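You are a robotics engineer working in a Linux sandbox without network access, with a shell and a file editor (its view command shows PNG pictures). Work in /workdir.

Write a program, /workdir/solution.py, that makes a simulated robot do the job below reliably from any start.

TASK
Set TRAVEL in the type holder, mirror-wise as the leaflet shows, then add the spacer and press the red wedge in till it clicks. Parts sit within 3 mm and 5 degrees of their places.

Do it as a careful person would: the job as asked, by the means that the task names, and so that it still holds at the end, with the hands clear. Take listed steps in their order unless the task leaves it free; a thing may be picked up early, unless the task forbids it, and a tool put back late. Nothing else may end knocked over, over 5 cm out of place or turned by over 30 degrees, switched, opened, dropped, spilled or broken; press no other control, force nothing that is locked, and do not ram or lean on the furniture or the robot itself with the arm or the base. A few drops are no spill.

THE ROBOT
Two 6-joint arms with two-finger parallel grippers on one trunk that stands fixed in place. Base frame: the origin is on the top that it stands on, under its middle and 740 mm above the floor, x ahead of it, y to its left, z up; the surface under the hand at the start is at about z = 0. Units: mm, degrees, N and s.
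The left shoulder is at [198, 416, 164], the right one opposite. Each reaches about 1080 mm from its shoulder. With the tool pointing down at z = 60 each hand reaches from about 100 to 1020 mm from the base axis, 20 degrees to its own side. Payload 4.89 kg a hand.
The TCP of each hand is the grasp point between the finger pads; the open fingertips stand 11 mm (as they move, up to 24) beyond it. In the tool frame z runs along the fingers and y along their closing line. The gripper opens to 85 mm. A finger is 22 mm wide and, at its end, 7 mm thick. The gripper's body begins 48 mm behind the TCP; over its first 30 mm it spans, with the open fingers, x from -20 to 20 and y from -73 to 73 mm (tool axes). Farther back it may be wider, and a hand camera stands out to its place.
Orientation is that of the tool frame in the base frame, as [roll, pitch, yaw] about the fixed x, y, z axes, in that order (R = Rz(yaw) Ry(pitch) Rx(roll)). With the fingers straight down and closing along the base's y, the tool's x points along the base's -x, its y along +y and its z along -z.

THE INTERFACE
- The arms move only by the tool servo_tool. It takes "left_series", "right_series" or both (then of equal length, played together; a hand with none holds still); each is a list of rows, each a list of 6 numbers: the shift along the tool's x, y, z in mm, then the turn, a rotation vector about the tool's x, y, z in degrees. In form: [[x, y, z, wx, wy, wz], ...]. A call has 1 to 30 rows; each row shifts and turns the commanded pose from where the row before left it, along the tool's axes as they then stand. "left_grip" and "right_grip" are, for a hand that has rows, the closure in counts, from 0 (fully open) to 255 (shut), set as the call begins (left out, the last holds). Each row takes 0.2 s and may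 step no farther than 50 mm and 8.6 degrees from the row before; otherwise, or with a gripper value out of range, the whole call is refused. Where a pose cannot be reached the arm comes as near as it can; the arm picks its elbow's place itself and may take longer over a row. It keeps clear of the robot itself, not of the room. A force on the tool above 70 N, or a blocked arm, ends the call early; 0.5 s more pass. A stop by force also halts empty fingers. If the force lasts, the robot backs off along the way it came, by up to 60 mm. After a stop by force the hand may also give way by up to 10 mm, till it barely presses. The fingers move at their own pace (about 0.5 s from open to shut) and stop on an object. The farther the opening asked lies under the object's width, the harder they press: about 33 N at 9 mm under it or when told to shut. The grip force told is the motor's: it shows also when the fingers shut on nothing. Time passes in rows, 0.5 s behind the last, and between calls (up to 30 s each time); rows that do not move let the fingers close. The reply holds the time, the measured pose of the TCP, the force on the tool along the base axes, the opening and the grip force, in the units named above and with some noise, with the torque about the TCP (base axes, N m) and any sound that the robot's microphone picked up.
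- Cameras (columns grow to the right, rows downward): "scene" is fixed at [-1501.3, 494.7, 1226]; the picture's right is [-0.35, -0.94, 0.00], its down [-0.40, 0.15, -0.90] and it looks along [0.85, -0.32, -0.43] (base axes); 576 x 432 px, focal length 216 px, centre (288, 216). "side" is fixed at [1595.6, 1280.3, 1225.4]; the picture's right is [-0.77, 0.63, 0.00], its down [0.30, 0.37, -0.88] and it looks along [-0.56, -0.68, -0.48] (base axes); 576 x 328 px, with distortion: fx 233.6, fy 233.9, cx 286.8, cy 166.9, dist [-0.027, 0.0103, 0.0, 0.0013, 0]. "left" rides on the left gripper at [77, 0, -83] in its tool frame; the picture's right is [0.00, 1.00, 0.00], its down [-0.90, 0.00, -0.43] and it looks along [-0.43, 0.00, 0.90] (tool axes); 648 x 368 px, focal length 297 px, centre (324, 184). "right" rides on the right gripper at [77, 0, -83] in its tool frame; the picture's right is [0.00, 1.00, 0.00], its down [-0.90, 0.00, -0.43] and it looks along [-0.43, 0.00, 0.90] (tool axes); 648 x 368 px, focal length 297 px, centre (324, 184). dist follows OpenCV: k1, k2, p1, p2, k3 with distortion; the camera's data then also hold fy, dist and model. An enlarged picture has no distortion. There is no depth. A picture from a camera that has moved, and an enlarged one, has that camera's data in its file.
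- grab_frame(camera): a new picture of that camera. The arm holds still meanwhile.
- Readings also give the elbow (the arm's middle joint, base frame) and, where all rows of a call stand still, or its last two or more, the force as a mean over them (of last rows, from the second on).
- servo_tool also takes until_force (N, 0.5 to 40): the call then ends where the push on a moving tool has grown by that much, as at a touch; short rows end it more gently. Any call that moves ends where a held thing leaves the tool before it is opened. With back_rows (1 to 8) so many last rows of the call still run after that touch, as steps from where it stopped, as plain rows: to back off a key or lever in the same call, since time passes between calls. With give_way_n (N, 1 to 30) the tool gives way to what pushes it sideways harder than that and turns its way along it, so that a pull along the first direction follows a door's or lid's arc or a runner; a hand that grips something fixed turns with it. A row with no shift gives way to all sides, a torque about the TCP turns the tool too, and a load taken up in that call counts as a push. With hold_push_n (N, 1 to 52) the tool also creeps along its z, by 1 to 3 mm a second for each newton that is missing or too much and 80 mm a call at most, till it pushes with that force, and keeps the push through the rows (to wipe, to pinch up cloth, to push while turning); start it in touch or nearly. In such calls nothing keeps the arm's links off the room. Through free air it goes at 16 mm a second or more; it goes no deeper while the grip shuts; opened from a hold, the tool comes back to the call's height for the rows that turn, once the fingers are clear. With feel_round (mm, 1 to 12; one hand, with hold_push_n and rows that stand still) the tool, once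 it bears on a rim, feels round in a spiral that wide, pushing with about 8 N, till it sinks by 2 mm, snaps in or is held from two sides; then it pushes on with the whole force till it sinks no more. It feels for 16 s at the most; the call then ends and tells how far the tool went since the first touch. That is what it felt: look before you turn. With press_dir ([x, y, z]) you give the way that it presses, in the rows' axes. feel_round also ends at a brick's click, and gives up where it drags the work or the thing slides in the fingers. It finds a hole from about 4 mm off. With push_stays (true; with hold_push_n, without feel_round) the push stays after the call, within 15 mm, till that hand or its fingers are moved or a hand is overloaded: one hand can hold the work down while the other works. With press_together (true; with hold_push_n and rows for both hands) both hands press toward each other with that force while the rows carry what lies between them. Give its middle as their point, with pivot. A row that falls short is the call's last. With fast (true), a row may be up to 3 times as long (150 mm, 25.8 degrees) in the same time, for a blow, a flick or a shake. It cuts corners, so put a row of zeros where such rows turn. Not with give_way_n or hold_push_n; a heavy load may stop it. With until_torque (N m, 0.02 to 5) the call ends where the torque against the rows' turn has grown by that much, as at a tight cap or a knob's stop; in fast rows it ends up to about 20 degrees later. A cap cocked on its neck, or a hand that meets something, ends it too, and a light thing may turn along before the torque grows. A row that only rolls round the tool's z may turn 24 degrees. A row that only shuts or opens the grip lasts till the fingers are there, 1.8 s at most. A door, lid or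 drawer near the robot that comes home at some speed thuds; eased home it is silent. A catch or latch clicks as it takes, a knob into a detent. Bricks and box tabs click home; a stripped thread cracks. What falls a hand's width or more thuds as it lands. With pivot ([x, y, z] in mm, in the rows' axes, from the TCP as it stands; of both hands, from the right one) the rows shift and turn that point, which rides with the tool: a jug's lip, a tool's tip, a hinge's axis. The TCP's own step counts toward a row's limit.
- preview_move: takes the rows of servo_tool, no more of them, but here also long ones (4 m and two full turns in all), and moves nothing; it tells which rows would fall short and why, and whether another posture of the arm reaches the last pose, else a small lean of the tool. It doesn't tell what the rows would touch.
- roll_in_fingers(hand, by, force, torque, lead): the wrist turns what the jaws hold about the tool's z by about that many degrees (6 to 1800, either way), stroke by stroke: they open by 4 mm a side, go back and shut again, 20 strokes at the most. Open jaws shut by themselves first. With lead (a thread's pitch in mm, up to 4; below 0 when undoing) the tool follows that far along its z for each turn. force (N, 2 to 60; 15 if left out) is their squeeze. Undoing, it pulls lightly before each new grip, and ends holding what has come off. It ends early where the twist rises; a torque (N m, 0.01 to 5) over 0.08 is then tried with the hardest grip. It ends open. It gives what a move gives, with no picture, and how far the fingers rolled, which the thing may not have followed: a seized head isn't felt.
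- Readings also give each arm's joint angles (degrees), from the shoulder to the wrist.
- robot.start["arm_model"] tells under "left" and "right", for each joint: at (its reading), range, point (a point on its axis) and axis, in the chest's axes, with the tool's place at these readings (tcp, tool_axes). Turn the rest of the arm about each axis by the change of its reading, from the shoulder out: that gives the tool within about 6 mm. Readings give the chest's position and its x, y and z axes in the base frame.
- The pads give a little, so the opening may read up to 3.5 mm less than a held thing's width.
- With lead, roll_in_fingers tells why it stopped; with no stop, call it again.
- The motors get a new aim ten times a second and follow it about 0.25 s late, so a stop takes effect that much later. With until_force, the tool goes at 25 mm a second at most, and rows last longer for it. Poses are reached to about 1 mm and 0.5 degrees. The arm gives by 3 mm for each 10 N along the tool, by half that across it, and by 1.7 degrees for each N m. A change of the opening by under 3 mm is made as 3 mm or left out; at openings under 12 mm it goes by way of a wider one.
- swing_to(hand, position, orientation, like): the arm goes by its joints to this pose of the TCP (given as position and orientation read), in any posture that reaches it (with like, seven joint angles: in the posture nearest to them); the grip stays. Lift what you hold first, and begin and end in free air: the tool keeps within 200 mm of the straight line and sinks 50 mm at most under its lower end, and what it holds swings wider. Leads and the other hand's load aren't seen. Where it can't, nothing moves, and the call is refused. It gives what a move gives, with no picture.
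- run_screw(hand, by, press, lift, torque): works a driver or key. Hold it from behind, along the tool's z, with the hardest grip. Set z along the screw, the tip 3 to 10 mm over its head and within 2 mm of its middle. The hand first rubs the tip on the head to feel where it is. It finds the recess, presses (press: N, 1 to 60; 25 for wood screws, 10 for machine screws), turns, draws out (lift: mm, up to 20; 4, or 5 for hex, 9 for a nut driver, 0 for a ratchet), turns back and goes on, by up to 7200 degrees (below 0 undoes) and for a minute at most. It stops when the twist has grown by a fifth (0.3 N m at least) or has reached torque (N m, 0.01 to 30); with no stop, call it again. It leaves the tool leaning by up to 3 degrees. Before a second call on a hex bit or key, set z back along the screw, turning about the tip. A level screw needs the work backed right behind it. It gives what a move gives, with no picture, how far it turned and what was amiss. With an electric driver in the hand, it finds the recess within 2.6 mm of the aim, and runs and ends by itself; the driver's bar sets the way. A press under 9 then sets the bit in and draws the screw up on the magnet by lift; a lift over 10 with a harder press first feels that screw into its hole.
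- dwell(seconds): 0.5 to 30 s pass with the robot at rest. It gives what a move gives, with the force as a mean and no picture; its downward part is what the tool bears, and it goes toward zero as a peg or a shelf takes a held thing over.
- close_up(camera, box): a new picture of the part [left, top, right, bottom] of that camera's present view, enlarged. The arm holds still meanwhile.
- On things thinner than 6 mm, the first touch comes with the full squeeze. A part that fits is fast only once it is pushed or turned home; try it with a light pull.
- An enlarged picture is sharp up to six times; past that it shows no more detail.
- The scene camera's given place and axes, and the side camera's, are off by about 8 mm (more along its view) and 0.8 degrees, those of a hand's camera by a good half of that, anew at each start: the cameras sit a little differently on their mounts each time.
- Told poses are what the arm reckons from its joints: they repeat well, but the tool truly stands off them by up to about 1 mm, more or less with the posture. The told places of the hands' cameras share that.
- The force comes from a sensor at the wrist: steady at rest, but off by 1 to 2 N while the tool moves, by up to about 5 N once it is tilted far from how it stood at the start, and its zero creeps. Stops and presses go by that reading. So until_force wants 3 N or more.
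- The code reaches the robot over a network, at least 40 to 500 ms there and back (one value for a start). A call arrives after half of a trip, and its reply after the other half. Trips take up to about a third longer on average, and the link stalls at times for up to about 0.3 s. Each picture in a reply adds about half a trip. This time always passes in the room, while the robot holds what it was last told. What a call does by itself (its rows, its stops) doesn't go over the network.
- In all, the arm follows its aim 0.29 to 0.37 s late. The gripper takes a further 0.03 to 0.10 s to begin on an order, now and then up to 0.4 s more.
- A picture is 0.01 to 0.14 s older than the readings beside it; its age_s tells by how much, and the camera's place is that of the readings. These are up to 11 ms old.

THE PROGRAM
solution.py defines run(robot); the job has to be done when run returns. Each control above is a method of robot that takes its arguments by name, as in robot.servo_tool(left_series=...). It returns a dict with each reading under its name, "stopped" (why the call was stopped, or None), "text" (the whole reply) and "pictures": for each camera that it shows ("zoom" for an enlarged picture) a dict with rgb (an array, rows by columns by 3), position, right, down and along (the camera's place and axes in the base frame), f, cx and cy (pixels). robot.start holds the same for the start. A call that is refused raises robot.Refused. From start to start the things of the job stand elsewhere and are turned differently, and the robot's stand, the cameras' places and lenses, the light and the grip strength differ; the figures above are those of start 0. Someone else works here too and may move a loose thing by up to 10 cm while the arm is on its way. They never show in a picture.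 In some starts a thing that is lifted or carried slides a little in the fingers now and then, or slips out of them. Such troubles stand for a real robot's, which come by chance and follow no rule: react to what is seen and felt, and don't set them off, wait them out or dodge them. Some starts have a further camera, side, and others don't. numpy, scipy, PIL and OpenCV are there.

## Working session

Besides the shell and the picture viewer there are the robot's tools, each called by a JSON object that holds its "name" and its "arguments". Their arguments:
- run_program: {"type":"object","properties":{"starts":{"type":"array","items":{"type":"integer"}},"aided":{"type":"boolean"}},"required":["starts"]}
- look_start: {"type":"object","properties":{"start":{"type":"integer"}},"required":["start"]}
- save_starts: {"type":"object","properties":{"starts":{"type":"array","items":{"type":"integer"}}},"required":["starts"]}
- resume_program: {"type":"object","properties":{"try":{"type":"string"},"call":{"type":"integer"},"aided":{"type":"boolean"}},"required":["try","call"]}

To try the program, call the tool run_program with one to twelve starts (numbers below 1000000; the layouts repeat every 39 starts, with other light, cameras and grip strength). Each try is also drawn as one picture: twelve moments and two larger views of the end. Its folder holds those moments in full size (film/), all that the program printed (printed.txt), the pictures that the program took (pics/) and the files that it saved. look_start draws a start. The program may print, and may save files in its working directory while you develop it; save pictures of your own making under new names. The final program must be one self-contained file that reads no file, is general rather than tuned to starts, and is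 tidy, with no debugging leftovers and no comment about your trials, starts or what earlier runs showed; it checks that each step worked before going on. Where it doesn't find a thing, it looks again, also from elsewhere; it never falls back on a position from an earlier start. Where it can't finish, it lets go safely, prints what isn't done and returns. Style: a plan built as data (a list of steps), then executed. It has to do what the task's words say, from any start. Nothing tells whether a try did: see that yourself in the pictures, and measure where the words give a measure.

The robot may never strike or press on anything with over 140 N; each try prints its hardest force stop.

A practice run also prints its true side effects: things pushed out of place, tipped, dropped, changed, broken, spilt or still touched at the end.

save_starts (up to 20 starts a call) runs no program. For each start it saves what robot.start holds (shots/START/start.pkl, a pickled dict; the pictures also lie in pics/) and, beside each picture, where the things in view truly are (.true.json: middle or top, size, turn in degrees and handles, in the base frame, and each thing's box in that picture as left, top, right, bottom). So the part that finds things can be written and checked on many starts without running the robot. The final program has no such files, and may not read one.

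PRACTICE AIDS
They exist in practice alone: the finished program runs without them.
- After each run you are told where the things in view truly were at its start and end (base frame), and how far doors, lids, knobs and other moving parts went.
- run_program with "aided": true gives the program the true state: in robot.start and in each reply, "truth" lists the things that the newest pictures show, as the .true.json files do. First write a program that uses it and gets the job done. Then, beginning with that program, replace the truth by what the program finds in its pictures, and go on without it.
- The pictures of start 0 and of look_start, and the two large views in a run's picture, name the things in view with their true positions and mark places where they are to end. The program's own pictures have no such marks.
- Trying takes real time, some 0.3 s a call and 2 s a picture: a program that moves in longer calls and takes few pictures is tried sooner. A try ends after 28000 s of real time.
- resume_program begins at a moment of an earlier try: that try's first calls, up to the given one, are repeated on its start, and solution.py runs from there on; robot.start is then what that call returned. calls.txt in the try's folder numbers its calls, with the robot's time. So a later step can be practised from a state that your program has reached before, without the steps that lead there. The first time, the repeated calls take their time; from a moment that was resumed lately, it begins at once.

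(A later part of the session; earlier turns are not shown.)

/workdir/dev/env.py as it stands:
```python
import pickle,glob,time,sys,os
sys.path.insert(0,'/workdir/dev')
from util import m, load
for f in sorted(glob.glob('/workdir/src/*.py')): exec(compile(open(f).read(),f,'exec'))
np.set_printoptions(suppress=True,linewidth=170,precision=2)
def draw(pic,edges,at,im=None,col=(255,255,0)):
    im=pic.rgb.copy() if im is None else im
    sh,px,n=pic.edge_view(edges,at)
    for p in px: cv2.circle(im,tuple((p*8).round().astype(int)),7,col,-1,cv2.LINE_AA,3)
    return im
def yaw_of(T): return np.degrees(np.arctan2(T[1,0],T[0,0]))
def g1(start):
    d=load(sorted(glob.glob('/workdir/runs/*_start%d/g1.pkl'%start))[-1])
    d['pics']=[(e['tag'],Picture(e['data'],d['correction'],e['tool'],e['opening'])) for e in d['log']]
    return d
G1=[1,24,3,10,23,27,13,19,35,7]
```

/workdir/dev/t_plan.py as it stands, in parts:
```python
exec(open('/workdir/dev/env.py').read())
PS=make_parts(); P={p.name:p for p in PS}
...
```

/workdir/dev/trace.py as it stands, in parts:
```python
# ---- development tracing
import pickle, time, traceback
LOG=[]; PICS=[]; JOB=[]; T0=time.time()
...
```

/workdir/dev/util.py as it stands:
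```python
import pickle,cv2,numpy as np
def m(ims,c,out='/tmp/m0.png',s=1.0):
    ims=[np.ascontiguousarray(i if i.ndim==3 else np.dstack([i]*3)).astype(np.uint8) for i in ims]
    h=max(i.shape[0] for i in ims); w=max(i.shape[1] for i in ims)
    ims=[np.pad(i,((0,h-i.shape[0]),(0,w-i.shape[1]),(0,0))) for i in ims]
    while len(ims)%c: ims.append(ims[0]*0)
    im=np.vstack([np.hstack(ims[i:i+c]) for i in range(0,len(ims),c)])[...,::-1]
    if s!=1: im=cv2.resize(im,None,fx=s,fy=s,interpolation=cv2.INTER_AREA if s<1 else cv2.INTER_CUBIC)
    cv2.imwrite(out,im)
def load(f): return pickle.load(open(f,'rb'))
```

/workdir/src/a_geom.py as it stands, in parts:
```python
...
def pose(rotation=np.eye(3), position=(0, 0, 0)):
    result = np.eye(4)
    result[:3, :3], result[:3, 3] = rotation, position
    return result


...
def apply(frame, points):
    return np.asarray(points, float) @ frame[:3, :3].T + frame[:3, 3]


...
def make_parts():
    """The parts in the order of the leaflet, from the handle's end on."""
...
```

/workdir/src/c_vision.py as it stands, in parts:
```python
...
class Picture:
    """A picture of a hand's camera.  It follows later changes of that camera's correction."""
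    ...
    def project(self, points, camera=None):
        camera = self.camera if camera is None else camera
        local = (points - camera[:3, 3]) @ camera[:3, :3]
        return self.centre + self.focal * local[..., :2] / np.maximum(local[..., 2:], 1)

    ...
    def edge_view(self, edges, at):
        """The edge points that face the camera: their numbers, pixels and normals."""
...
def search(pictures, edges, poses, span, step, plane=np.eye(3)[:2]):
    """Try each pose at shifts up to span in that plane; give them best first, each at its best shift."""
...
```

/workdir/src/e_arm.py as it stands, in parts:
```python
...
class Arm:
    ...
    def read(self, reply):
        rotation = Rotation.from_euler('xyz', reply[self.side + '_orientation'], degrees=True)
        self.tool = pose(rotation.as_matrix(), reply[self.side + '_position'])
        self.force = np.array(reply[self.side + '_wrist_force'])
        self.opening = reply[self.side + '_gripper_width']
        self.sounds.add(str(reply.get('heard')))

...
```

```bash
cd /workdir; sed -i 's/^import pickle, time, traceback/import pickle, time, traceback, warnings; warnings.simplefilter("ignore")/' dev/trace.py; f=runs/021_start3/log.txt; wc -l $f; grep -n "advance" $f | cut -c1-40 | tr '\n' ';'; echo; awk '/advance T/{c++} c>=1' $f | head -75 | cut -c1-235
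```

```text
759 runs/021_start3/log.txt
170: 109.4 advance T;196: 131.6 advance T;291: 203.2 advance T;318: 227.8 advance R;346: 256.1 advance A;373: 282.9 advance V;402: 304.7 advance E;427: 325.5 advance L;452: 348.2 advance spacer;501: 386.6 advance wedge;526: 406.1 advance wedge;543: 421.3 advance wedge;561: 439.8 advance wedge;579: 457.1 advance wedge;597: 474.8 advance wedge;615: 493.4 advance wedge;633: 512.5 advance wedge;651: 531.6 advance wedge;669: 550.3 advance wedge;687: 568.6 advance wedge;705: 586.7 advance wedge;723: 605.6 advance wedge;741: 625.2 advance wedge;
 109.4 advance T
 110.1    next_move  -> [left,[293.5 617.1   5.1][  0.    0.  -79.2],G([-4.   0.  37.2][180.   0. 180.] w17 c0),None]
 110.1 pick T [293.5 617.1   5.1][  0.    0.  -79.2] G([-4.   0.  37.2][180.   0. 180.] w17 c0)
 114.5      send left 30 open 25.0 {} -> [344.3 459.1 130.6][ 179.6   -5.3 -160. ] miss [-0.3  0.2  0.5] F [-0.1  0.3  0.4] w 25.2   
 117.1      send left 23 open 25.0 {} -> [292.9 620.7  92.6][180.    0.1 100.6] miss [-0.4  0.1 -0.4] F [0.1 0.1 0.6] w 25.2   
 117.6    pic 58 f 1424
 117.7      confirms pic58 T Fit([293.7 617.8   5. ][  0.    0.  -79.3] 1.00 120) leg 0.52 True 
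 117.7    resight T [293.5 617.1   5.1][  0.    0.  -79.2] -> True
 118.5      send left 3 open None {} -> [292.6 622.   72. ][180.    0.1 100.7] miss [ 0.4 -0.3  0.2] F [-0.1  0.1  0.5] w 25.2   
 119.4      send left 6 open None {'until_force': 5} -> [292.8 622.2  42.2][180.    0.1 100.7] miss [ 0.5 -0.   0. ] F [0.1 0.2 0.4] w 25.2   
 120.6      send left 1 open 5.0 {} -> [292.7 622.1  42.2][180.    0.1 100.7] miss [ 0.2 -0.1  0. ] F [0.1 0.1 0.8] w 16.8   
 122.1      send left 4 open None {} -> [292.4 621.4  92.2][180.    0.1 100.7] miss [-0.2 -0.6  0. ] F [ 0.1  0.3 -0.5] w 16.8   
 122.1 insert T G([-4.   0.  37.2][180.   0. 180.] w17 c0)
 124.8      send left 13 open None {} -> [320.2 295.9  97. ][179.9  -0.5  90.1] miss [-0.   0.4  2.2] F [ 0.   0.6 -0.4] w 16.8 slot [-3.29  0.45 33.72]  
 125.4    pic 59 f 515
 125.4    has_slid pic59 T [320.3 292.2  59.8][  0.1   0.5 -89.9] -> True
 125.4 TROUBLE set the T it has slid in the fingers
 125.4 recover 
 126.3      send left 1 open None {} -> [320.3 296.  109.5][-179.9   -0.2   90.1] miss [0.1 0.3 0.6] F [-0.2  0.4 -0.3] w 16.8   
 126.4 put_down T G([-4.   0.  37.2][180.   0. 180.] w17 c0) [430.  240.    0.1][0. 0. 0.]
 129.7      send left 19 open None {} -> [426.4 240.2  87.2][180.    0.1 179.9] miss [-0.4  0.2  0. ] F [-0.2  0.2  0.3] w 4.9  stopped in row 19 (left hand): the held thing left the tool; the commanded pose is now the measured one 
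 129.7 TROUBLE recover stopped in row 19 (left hand): the held thing left the tool; the commanded pose is now the measured one
 129.7 recover 
 130.7      send left 1 open 24.0 {} -> [426.4 240.3  87.2][180.    0.1 179.9] miss [ 0.   0.1 -0. ] F [0.1 0.3 0.4] w 23.5   
 130.7 lose T [426.4 240.2  87.2] [293.66 617.76   5.02]
 131.6      send left 2 open None {} -> [426.8 240.4 110.1][180.    0.1 179.9] miss [-0.4  0.2 -0. ] F [ 0.2  0.2 -0.1] w 23.5   
 131.6 advance T
 131.6 find [T] [[426.4  240.2   10.06],[293.66 617.76  10.06]]
 134.0      send left 19 open 85.0 {} -> [426.1 293.1 196.2][179.9   0.1  90. ] miss [ 0.3 -0.3  1.4] F [0.1 0.1 0.3] w 85.3   
 134.6    pic 60 f 297
 134.6 read_letters pic60
 135.4    pic 61 f 1304
 136.7    pic 62 f 1304
 136.9    hints pic60 T -> [[414.19 239.38   7.69]]
 137.4 inspect T [414.19 239.38   7.69]
 139.4      send left 11 open 85.0 {} -> [418.2 247.4 104.7][180.   0.  60.] miss [-0.5 -0.5  0.4] F [-0.4  0.3  0.5] w 85.3   
 140.0    pic 63 f 297
 140.6    pic 64 f 1285
 142.7      send left 16 open 85.0 {} -> [336.4 284.2 179.8][-179.9   12.1  149.8] miss [-0.6 -0.1  0.5] F [ 0.1  0.5 -0.3] w 85.3   
 143.3    pic 65 f 297
 143.9    pic 66 f 1781
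 146.6      send left 23 open 85.0 {} -> [369.1 161.1 179.7][ 179.8   12.  -120.2] miss [-0.  -0.1  0.5] F [-0.3  0.7  0.3] w 85.3   
 147.2    pic 67 f 297
 147.7    pic 68 f 1783
 149.2      confirms pic64 T Fit([425.3 239.5   7.9][ -0.6 -90.    0. ] 0.81 243) leg 0.00 True 
 149.8    next_move  -> [right,[425.3 239.5   7.9][ -0.6 -90.    0. ],G([18.  0. 29.][180.  45.   0.] w17 c45),[210.  230.    0.1][  0.   0. 180.]]
 153.9      send left 30 open None {} -> [440.2 600.5 399.2][175.7   6.3 -88.1] miss [-0.1  0.3  0.8] F [-0.2  0.2  0.8] w 85.3   
 157.1      send left 30 open None {} -> [-98.9 836.2 400.9][178.1   0.5 -45.5] miss [ 0.1  1.3 -0.9] F [0.1 0.7 0.5] w 85.3   
 158.9      send left 12 open None {} -> [-299.9  698.8  381.3][179.9  -0.1 -29.7] miss [ 0.7  1.  -1.3] F [0.2 0.2 0.8] w 85.3   
 162.5      send right 30 open 85.0 {} -> [465.5 150.2 326.9][179.9   0.2 -49.4] miss [-0.3 -0.6  0.5] F [0.4 0.6 0.2] w 85.3   
 164.8      send right 16 open 85.0 {} -> [329.6 339.8 134.6][179.9   0.1   0.1] miss [ 0.3 -0.6 -0.2] F [-0.6  0.3 -0.1] w 85.3   
 165.6    pic 69 f 297
 166.2    pic 70 f 682
 166.3    rim_in pic70 [319.9 339.2  37.1][  0.    0.  -90.1] -> Fit([321.7 338.7  35.3][ -0.6  -0.2 -90.5] 1.00 152)
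 166.3    fit_camera [[pic70,[[ 93.34 227.92]
 [551.21 232.06]
 [568.2  133.21]
 [ 78.41 128.64]]]] [319.9 339.2  37.1][  0.    0.  -90.1] 0.50 [0. 0. 0. 0. 0. 0.] -> [319.9 339.2  37. ][  0.    0.  -90.3]
 168.7      send right 17 open 85.0 {} -> [320.2 248.2 209.3][-179.7   11.9  -89.9] miss [ 0.6 -0.3  0.2] F [-0.7  0.5 -0.5] w 85.3   
 169.3    pic 71 f 297
 169.9    pic 72 f 698
 170.0    rim_in pic72 [319.9 339.2  37. ][  0.    0.  -90.3] -> Fit([319.6 338.4  38.7][ -0.4  -0.4 -90.2] 1.00 152)
 170.0    fit_camera [[pic70,[[ 93.34 227.92]
 [551.21 232.06]
 [568.2  133.21]
 [ 78.41 128.64]]],[pic72,[[354.49 325.84]
 [369.28  63.26]
 [282.09  62.13]
 [289.08 324.78]]]] [319.9 339.2  37.1][  0.    0.  -90.1] 0.50 [-0.31  2.54 -0.74  0.06 -0.05 -0.27] -> [320.  339.3  37. ][  0.    0.  -90.3]
 172.3      send right 20 open 85.0 {} -> [229.2 339.3 210.2][179.8  11.9 180. ] miss [ 0.1  0.1 -0.7] F [0.5 1.2 1.1] w 85.3   
 173.0    pic 73 f 297
 173.6    pic 74 f 1030
 173.7    rim_in pic74 [320.  339.3  37. ][  0.    0.  -90.3] -> Fit([319.4 339.8  36.9][  0.1  -0.  -90.2] 0.95 138)
 173.7    fit_camera [[pic70,[[ 93.34 227.92]
 [551.21 232.06]
```

```bash
cd /workdir; f=runs/021_start3/log.txt; awk '/advance wedge/{c++} c>=1' $f | grep -v "  pic " | head -62 | cut -c1-235
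```

```text
 386.6 advance wedge
 387.3    next_move  -> [right,[307.1 203.5   2.2][ -0.  -77.1  42.8],G([18.5  0.  35.9][180.   53.5   0. ] w17 c76),[190. 340.  -0.][  0.   0. -90.]]
 387.3 pick wedge [307.1 203.5   2.2][ -0.  -77.1  42.8] G([18.5  0.  35.9][180.   53.5   0. ] w17 c76)
 390.2      send right 24 open 25.0 {} -> [284.6 182.3  78.5][179.8 -23.6  42.6] miss [ 0.   0.3 -0.2] F [0.3 0.5 0.4] w 25.5   
 391.0      confirms pic102 wedge Fit([306.7 203.1   2.2][  0.  -77.1  42.8] 0.86 30)  True 
 391.0    resight wedge [307.1 203.5   2.2][ -0.  -77.1  42.8] -> True
 391.8      send right 2 open None {} -> [283.9 181.6  59. ][179.8 -23.5  43.1] miss [-0.2  0.3 -0.9] F [ 0.3 -0.8 -0.3] w 25.5   
 392.9      send right 7 open None {'until_force': 5} -> [284.  181.6  27.9][179.8 -23.5  43.1] miss [-0.6  0.4  0.2] F [ 0.6 -0.3 -0.5] w 25.5   
 393.7      send right 1 open 5.0 {} -> [284.  181.5  27.8][179.8 -23.5  43.1] miss [-0.5  0.3  0.2] F [ 1.1 -0.3 -0.2] w 17.1   
 395.2      send right 4 open None {} -> [284.4 182.7  78. ][179.9 -23.6  42.6] miss [ 0.4 -0.2  0.5] F [ 0.4  0.  -0.2] w 16.8   
 395.2 put_down wedge G([18.5  0.  35.9][180.   53.5   0. ] w17 c76) [190. 340.  -0.][  0.   0. -90.]
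 399.9      send right 27 open None {} -> [189.8 321.6  86.7][179.9  53.6 -90.1] miss [-0.7  0.2 -0.4] F [-1.3 -1.2 -3.2] w 16.8   
 400.9      send right 2 open None {} -> [190.  321.3  50.2][179.9  53.6 -90.1] miss [-0.2  0.  -0.3] F [-1.3 -1.1 -2.1] w 16.8   
 403.1      send right 11 open None {'until_force': 4} -> [189.7 321.5  34.9][179.9  53.7 -90.1] miss [-0.8  0.3 -0.6] F [-1.9 -0.9  0.7] w 16.8   
 403.1 release wedge G([18.5  0.  35.9][180.   53.5   0. ] w17 c76) [190. 340.  -0.][  0.   0. -90.]
 403.9      send right 1 open 24.0 {} -> [189.9 321.4  33.6][179.9  53.7 -90.1] miss [ 0.6 -0.   0.3] F [-1.8 -0.8 -1.7] w 23.5   
 404.7      send right 4 open None {} -> [189.8 321.4  84.5][179.9  53.7 -90.1] miss [-0.4  0.1 -0.3] F [-1.4 -1.8 -2.8] w 23.5   
 405.3      confirms pic103 wedge Fit([190.2 332.6  -0. ][  0.    0.  -90.4] 0.38 -19)  False 
 405.3    resight wedge [190. 340.  -0.][  0.   0. -90.] -> False
 405.3 lose wedge [190.   340.    -0.01]
 405.3 TROUBLE set the wedge it did not stay as it was put
 405.3 recover 
 406.1      send right 2 open None {} -> [189.8 321.6 109.4][179.9  53.7 -90.1] miss [0.4 0.1 0.5] F [-1.4 -0.6 -2.3] w 23.5   
 406.1 advance wedge
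 406.1 find [wedge] [[190.   340.     9.99]]
 408.4      send right 19 open 85.0 {} -> [243.  340.2 197.9][179.8   0.2   0. ] miss [ 0.4 -0.2 -0.4] F [-1.1 -0.4  0.8] w 85.3   
 409.9    hints pic104 wedge -> [[190.12 336.45   6.63]]
 410.5 inspect wedge [190.12 336.45   6.63]
 411.8      send right 5 open 85.0 {} -> [199.6 336.9 104.4][-179.9   -0.1    0. ] miss [ 0.1 -0.4 -0.4] F [-0.1 -0.7  0.7] w 85.3   
 415.7      send right 23 open 85.0 {} -> [144.8 258.5 179.3][-179.9   11.9 -119.8] miss [-0.3  0.3 -0.1] F [ 0.2 -0.3 -0.5] w 85.3   
 420.7      send right 28 open 85.0 {} -> [189.9 389.  203.8][180.    0.   89.9] miss [-0.1 -0.2 -9.6] F [-0.1 -0.5  0.7] w 85.3   
 420.7 TROUBLE set the wedge the arm fell short of its aim
 420.7 recover 
 421.3      send right 1 open None {} -> [189.9 389.  204. ][180.    0.   89.9] miss [ 0.   0.  -0.2] F [ 0.  -0.5  0.7] w 85.3   
 421.3 advance wedge
 421.3 find [wedge] [[190.   340.     9.99]]
 425.0      send right 30 open 85.0 {} -> [224.4 359.2 220.3][179.9   0.1 -99.7] miss [ 0.2 -0.1 -0.3] F [-0.2 -0.3 -0.1] w 85.3   
 427.4      send right 18 open 85.0 {} -> [243.4 339.6 197.4][-179.8    0.1    0. ] miss [0.8 0.4 0.1] F [-0.5  0.   0.7] w 85.3   
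 428.9    hints pic110 wedge -> [[190.18 336.43   6.64]]
 429.6 inspect wedge [190.18 336.43   6.64]
 431.1      send right 5 open 85.0 {} -> [199.9 335.9 103.5][-179.9    0.1   -0.1] miss [0.3 0.5 0.5] F [ 0.2 -0.4  0.3] w 85.3   
 435.1      send right 23 open 85.0 {} -> [144.4 257.7 179.3][ 179.9   12.  -120.2] miss [ 0.6  0.3 -0.3] F [-0.7 -0.7 -1.4] w 85.3   
 439.3      send right 28 open 85.0 {} -> [189.5 389.1 204.8][179.9   0.1  90.2] miss [  0.   -0.7 -10.6] F [ 0.4 -0.7  0.6] w 85.3   
 439.3 TROUBLE set the wedge the arm fell short of its aim
 439.3 recover 
 439.8      send right 1 open None {} -> [189.8 389.  204.9][179.9   0.1  90.3] miss [-0.1  0.3 -0.1] F [ 0.5 -0.7  0.8] w 85.3   
 439.8 advance wedge
 439.8 find [wedge] [[190.   340.     9.99]]
 442.9      send right 30 open 85.0 {} -> [224.6 359.2 219.5][-180.    0. -100.] miss [ 0.2 -0.4  0.5] F [ 0.  -0.3  0.5] w 85.3   
 445.0      send right 18 open 85.0 {} -> [242.5 339.8 197.7][180.   -0.1  -0.2] miss [-0.1  0.2 -0.2] F [ 0.2 -0.5  0. ] w 85.3   
 446.4    hints pic116 wedge -> [[189.91 336.41   6.67]]
 447.2 inspect wedge [189.91 336.41   6.67]
 448.6      send right 5 open 85.0 {} -> [199.1 335.5 104.5][180.   -0.1  -0.2] miss [-0.2  0.9 -0.5] F [ 0.  -0.1  0.7] w 85.3   
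 452.2      send right 23 open 85.0 {} -> [144.5 258.1 179.4][-180.    11.8 -120.2] miss [ 0.   0.2 -0.2] F [ 0.  -0.7 -0.2] w 85.3   
 456.4      send right 28 open 85.0 {} -> [190.4 389.2 204.6][179.8   0.   90. ] miss [  0.2   0.5 -10.4] F [-1.1 -0.6  0.1] w 85.3   
 456.4 TROUBLE set the wedge the arm fell short of its aim
 456.4 recover 
 457.1      send right 1 open None {} -> [190.5 389.1 204.6][179.8   0.   90. ] miss [-0.1  0.1  0. ] F [-1.2 -0.6  0.2] w 85.3   
 457.1 advance wedge
 457.1 find [wedge] [[190.   340.     9.99]]
 460.4      send right 30 open 85.0 {} -> [224.1 359.  219.9][-180.     0.1  -99.8] miss [0.5 0.4 0.1] F [-0.5 -0.3  0.7] w 85.3   
 462.5      send right 18 open 85.0 {} -> [242.6 340.4 197.4][179.9   0.    0.1] miss [-0.  -0.4  0.1] F [-1.  -0.4  1. ] w 85.3   
```

```bash
cd /workdir; cat >> dev/env.py <<'E'
def trace(run):
    d=load(glob.glob('/workdir/runs/%s/trace.pkl'%run)[-1])
    class L:
        def __getitem__(s,k):
            e=d['pics'][k]; data=dict(e['data']); data['rgb']=cv2.imdecode(data['png'],1); return Picture(data,e['correction'],e['tool'],e['opening'])
        def __len__(s): return len(d['pics'])
    d['P']=L(); return d
def E(pos,eul): return pose(Rotation.from_euler('xyz',eul,degrees=True).as_matrix(),pos)
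PS=make_parts(); PN={p.name:p for p in PS}
E
cat > dev/show.py <<'E'
exec(open('/workdir/dev/env.py').read())
d=trace(sys.argv[1]); ks=[int(k) for k in sys.argv[2:]]
m([cv2.putText(d['P'][k].rgb.copy(),str(k),(5,25),0,.8,(255,255,0),2) for k in ks],2 if len(ks)<5 else 3,s=1 if len(ks)<5 else .75)
E
python dev/show.py 021_start3 58 59 64 102 103 107
```

```text
(no output)
```

View /tmp/m0.png

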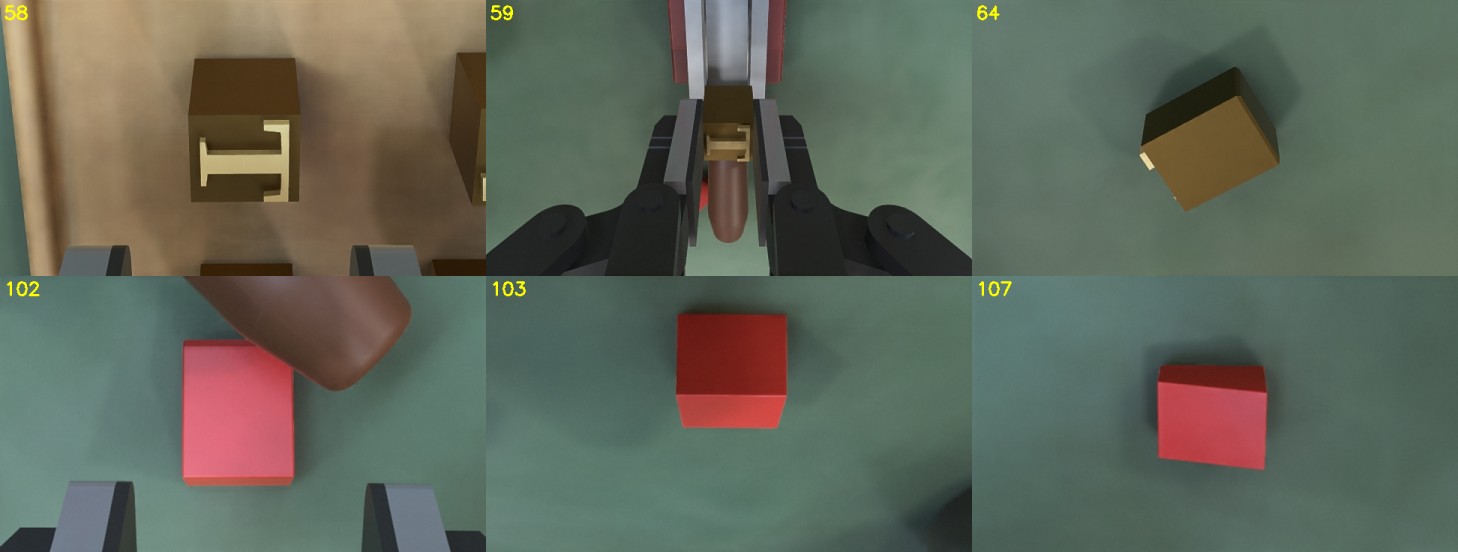

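```bash
cd /workdir; grep -n "has_slid" runs/021_start3/log.txt | cut -c1-120; cat > /tmp/v.py <<'E'
exec(open('/workdir/dev/env.py').read())
import re
d=trace('021_start3'); ims=[]
for l in open('runs/021_start3/log.txt'):
    g=re.search(r'has_slid pic(\d+) (\w+) \[(.*?)\]\[(.*?)\]',l)
    if g:
        p=d['P'][int(g[1])]; part=PN[g[2]]; at=E(np.fromstring(g[3],sep=' '),np.fromstring(g[4],sep=' '))
        c=p.project(apply(at,part.middle)); im=cv2.resize(p.rgb,None,fx=3,fy=3,interpolation=cv2.INTER_CUBIC)
        sh,px,n=p.edge_view(part.cross_edges,at)
        for q in px: cv2.circle(im,tuple((q*3+1).round().astype(int)),1,(0,255,255),-1)
        ims.append(cv2.getRectSubPix(im,(330,450),tuple(map(float,c*3))))
m(ims,4)
E
python /tmp/v.py; awk '/advance R/{c++} c>=1' runs/021_start3/log.txt | grep -v "  pic " | head -26 | cut -c1-215
```

```text
185: 125.4    has_slid pic59 T [320.3 292.2  59.8][  0.1   0.5 -89.9] -> True
307: 220.2    has_slid pic80 T [320.5 292.6  63.1][  0.1   0.  -90. ] -> False
335: 248.4    has_slid pic83 R [319.6 308.4  63.6][  0.1  -0.4 -90. ] -> False
362: 275.7    has_slid pic86 A [320.  325.2  59.9][ -0.    0.1 -89.7] -> False
387: 292.8    has_slid pic89 V [319.6 341.2  61.7][ -0.2   0.2 -89.7] -> False
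416: 316.8    has_slid pic92 E [320.1 357.4  61.6][ -0.    0.2 -89.9] -> False
441: 339.5    has_slid pic95 L [320.4 371.3  62.4][ -0.1  -0.1 -89.7] -> False
468: 368.7    has_slid pic98 spacer [319.9 384.6  62.8][ -0.1  -0.2 -90. ] -> False
 227.8 advance R
 228.5    next_move  -> [left,[358.9 501.8   5. ][  0.    0.  100.8],G([-3.5  0.  37.2][180.   0. 180.] w17 c0),None]
 231.7      send right 30 open None {} -> [ 399.1 -300.9  398.8][180.   -0.3 179.8] miss [ 0.9 -0.9  1.2] F [0.  0.  0.2] w 24.1   
 232.4      send right 1 open None {} -> [ 399.1 -300.7  398.9][180.   -0.3 179.7] miss [ 0.9 -0.7  1.1] F [0.2 0.1 0. ] w 24.1   
 232.4 pick R [358.9 501.8   5. ][  0.    0.  100.8] G([-3.5  0.  37.2][180.   0. 180.] w17 c0)
 235.7      send left 30 open 25.0 {} -> [281.8 687.3 322.6][180.    0.2 -65.3] miss [-0.3 -0.9 -0.5] F [-0.2  0.4  0.2] w 25.2   
 237.6      send left 17 open 25.0 {} -> [360.1 497.8  94.1][-179.9   -0.3  -78.9] miss [ 0.7 -0.4 -1.9] F [0.  0.4 0.4] w 25.2   
 238.2      confirms pic82 R Fit([359.9 501.9   4.9][  0.    0.  100.7] 0.98 120) leg 0.82 True 
 238.2    resight R [358.9 501.8   5. ][  0.    0.  100.8] -> True
 239.0      send left 3 open None {} -> [360.7 498.2  72.8][179.9   0.  -79.2] miss [ 0.3 -0.1 -0.8] F [-0.3  0.4  0.5] w 25.2   
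 240.0      send left 7 open None {'until_force': 5} -> [361.1 498.6  42.5][180.    0.  -79.2] miss [-0.  -0.5 -0.5] F [0.1 0.3 0.5] w 25.2   
 241.0      send left 1 open 5.0 {} -> [361.  498.5  42.4][180.    0.  -79.2] miss [ 0.1 -0.2 -0.2] F [0.1 0.4 0.6] w 16.8   
 242.6      send left 4 open None {} -> [360.5 498.2  92.6][179.9   0.  -79.2] miss [ 0.3  0.1 -0.6] F [-0.4  0.2 -0.5] w 16.8   
 242.6 insert R G([-3.5  0.  37.2][180.   0. 180.] w17 c0)
 247.7      send left 29 open None {} -> [319.5 312.2 100.8][179.9   0.4  90. ] miss [ 0.2 -0.4 -1.6] F [-0.3  0.9 -0.1] w 16.8 slot [-3.13 -0.3  37.66]  
 248.4    has_slid pic83 R [319.6 308.4  63.6][  0.1  -0.4 -90. ] -> False
 249.5      send left 2 open None {} -> [319.9 312.3  94.5][-179.8    0.    90.1] miss [ 0.4  0.1 -1.3] F [ 0.3  0.1 -0.1] w 16.8 slot [-3.49 -0.09 31.33]  
 251.7      send left 12 open None {'until_force': 5} -> [319.9 312.1  66.2][-179.8    0.    90.1] miss [ 0.2  0.1 -5.5] F [0.1 0.  1. ] w 16.8 slot [-3.29 -0.09  3.03] stopped in row 12 (left hand): the force on th
 252.5      send left 1 open None {} -> [319.8 311.9  66.8][-179.8    0.    90.1] miss [-0.2 -0.1 -0.1] F [-0.1 -0.1 -0.1] w 16.8 slot [-3.09 -0.19  3.63]  
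 253.8      send left 4 open None {'until_force': 4} -> [319.5 308.8  66.4][-179.8   -0.1   90.1] miss [ 3.  -0.4  0.3] F [-0.1  1.7 -0.1] w 16.8 slot [-0.05 -0.49  3.23] stopped in row 4 (left hand): the force on t
 253.8 release R G([-3.5  0.  37.2][180.   0. 180.] w17 c0) [319.8 305.2  26. ][  0.   0. -90.]
 254.7      send left 1 open 24.0 {} -> [319.5 308.8  66.4][-179.8   -0.1   90.1] miss [ 0.  0. -0.] F [-0.4  0.3  0.4] w 24.1 slot [-0.05 -0.49  3.23]  
 255.5      send left 4 open None {} -> [319.1 308.8 116.4][180.   -0.1  90.1] miss [ 0.  -0.4  0. ] F [0.2 0.2 0.2] w 24.1   
 256.1      confirms pic84 R Fit([319.6 305.3  26.1][  0.    0.  -90.1] 0.97 97) leg 0.77 True [-0.   -0.26  0.09  0.    0.   -0.07]
 256.1    resight R [319.8 305.2  26. ][  0.   0. -90.] -> True
 256.1 advance A
```

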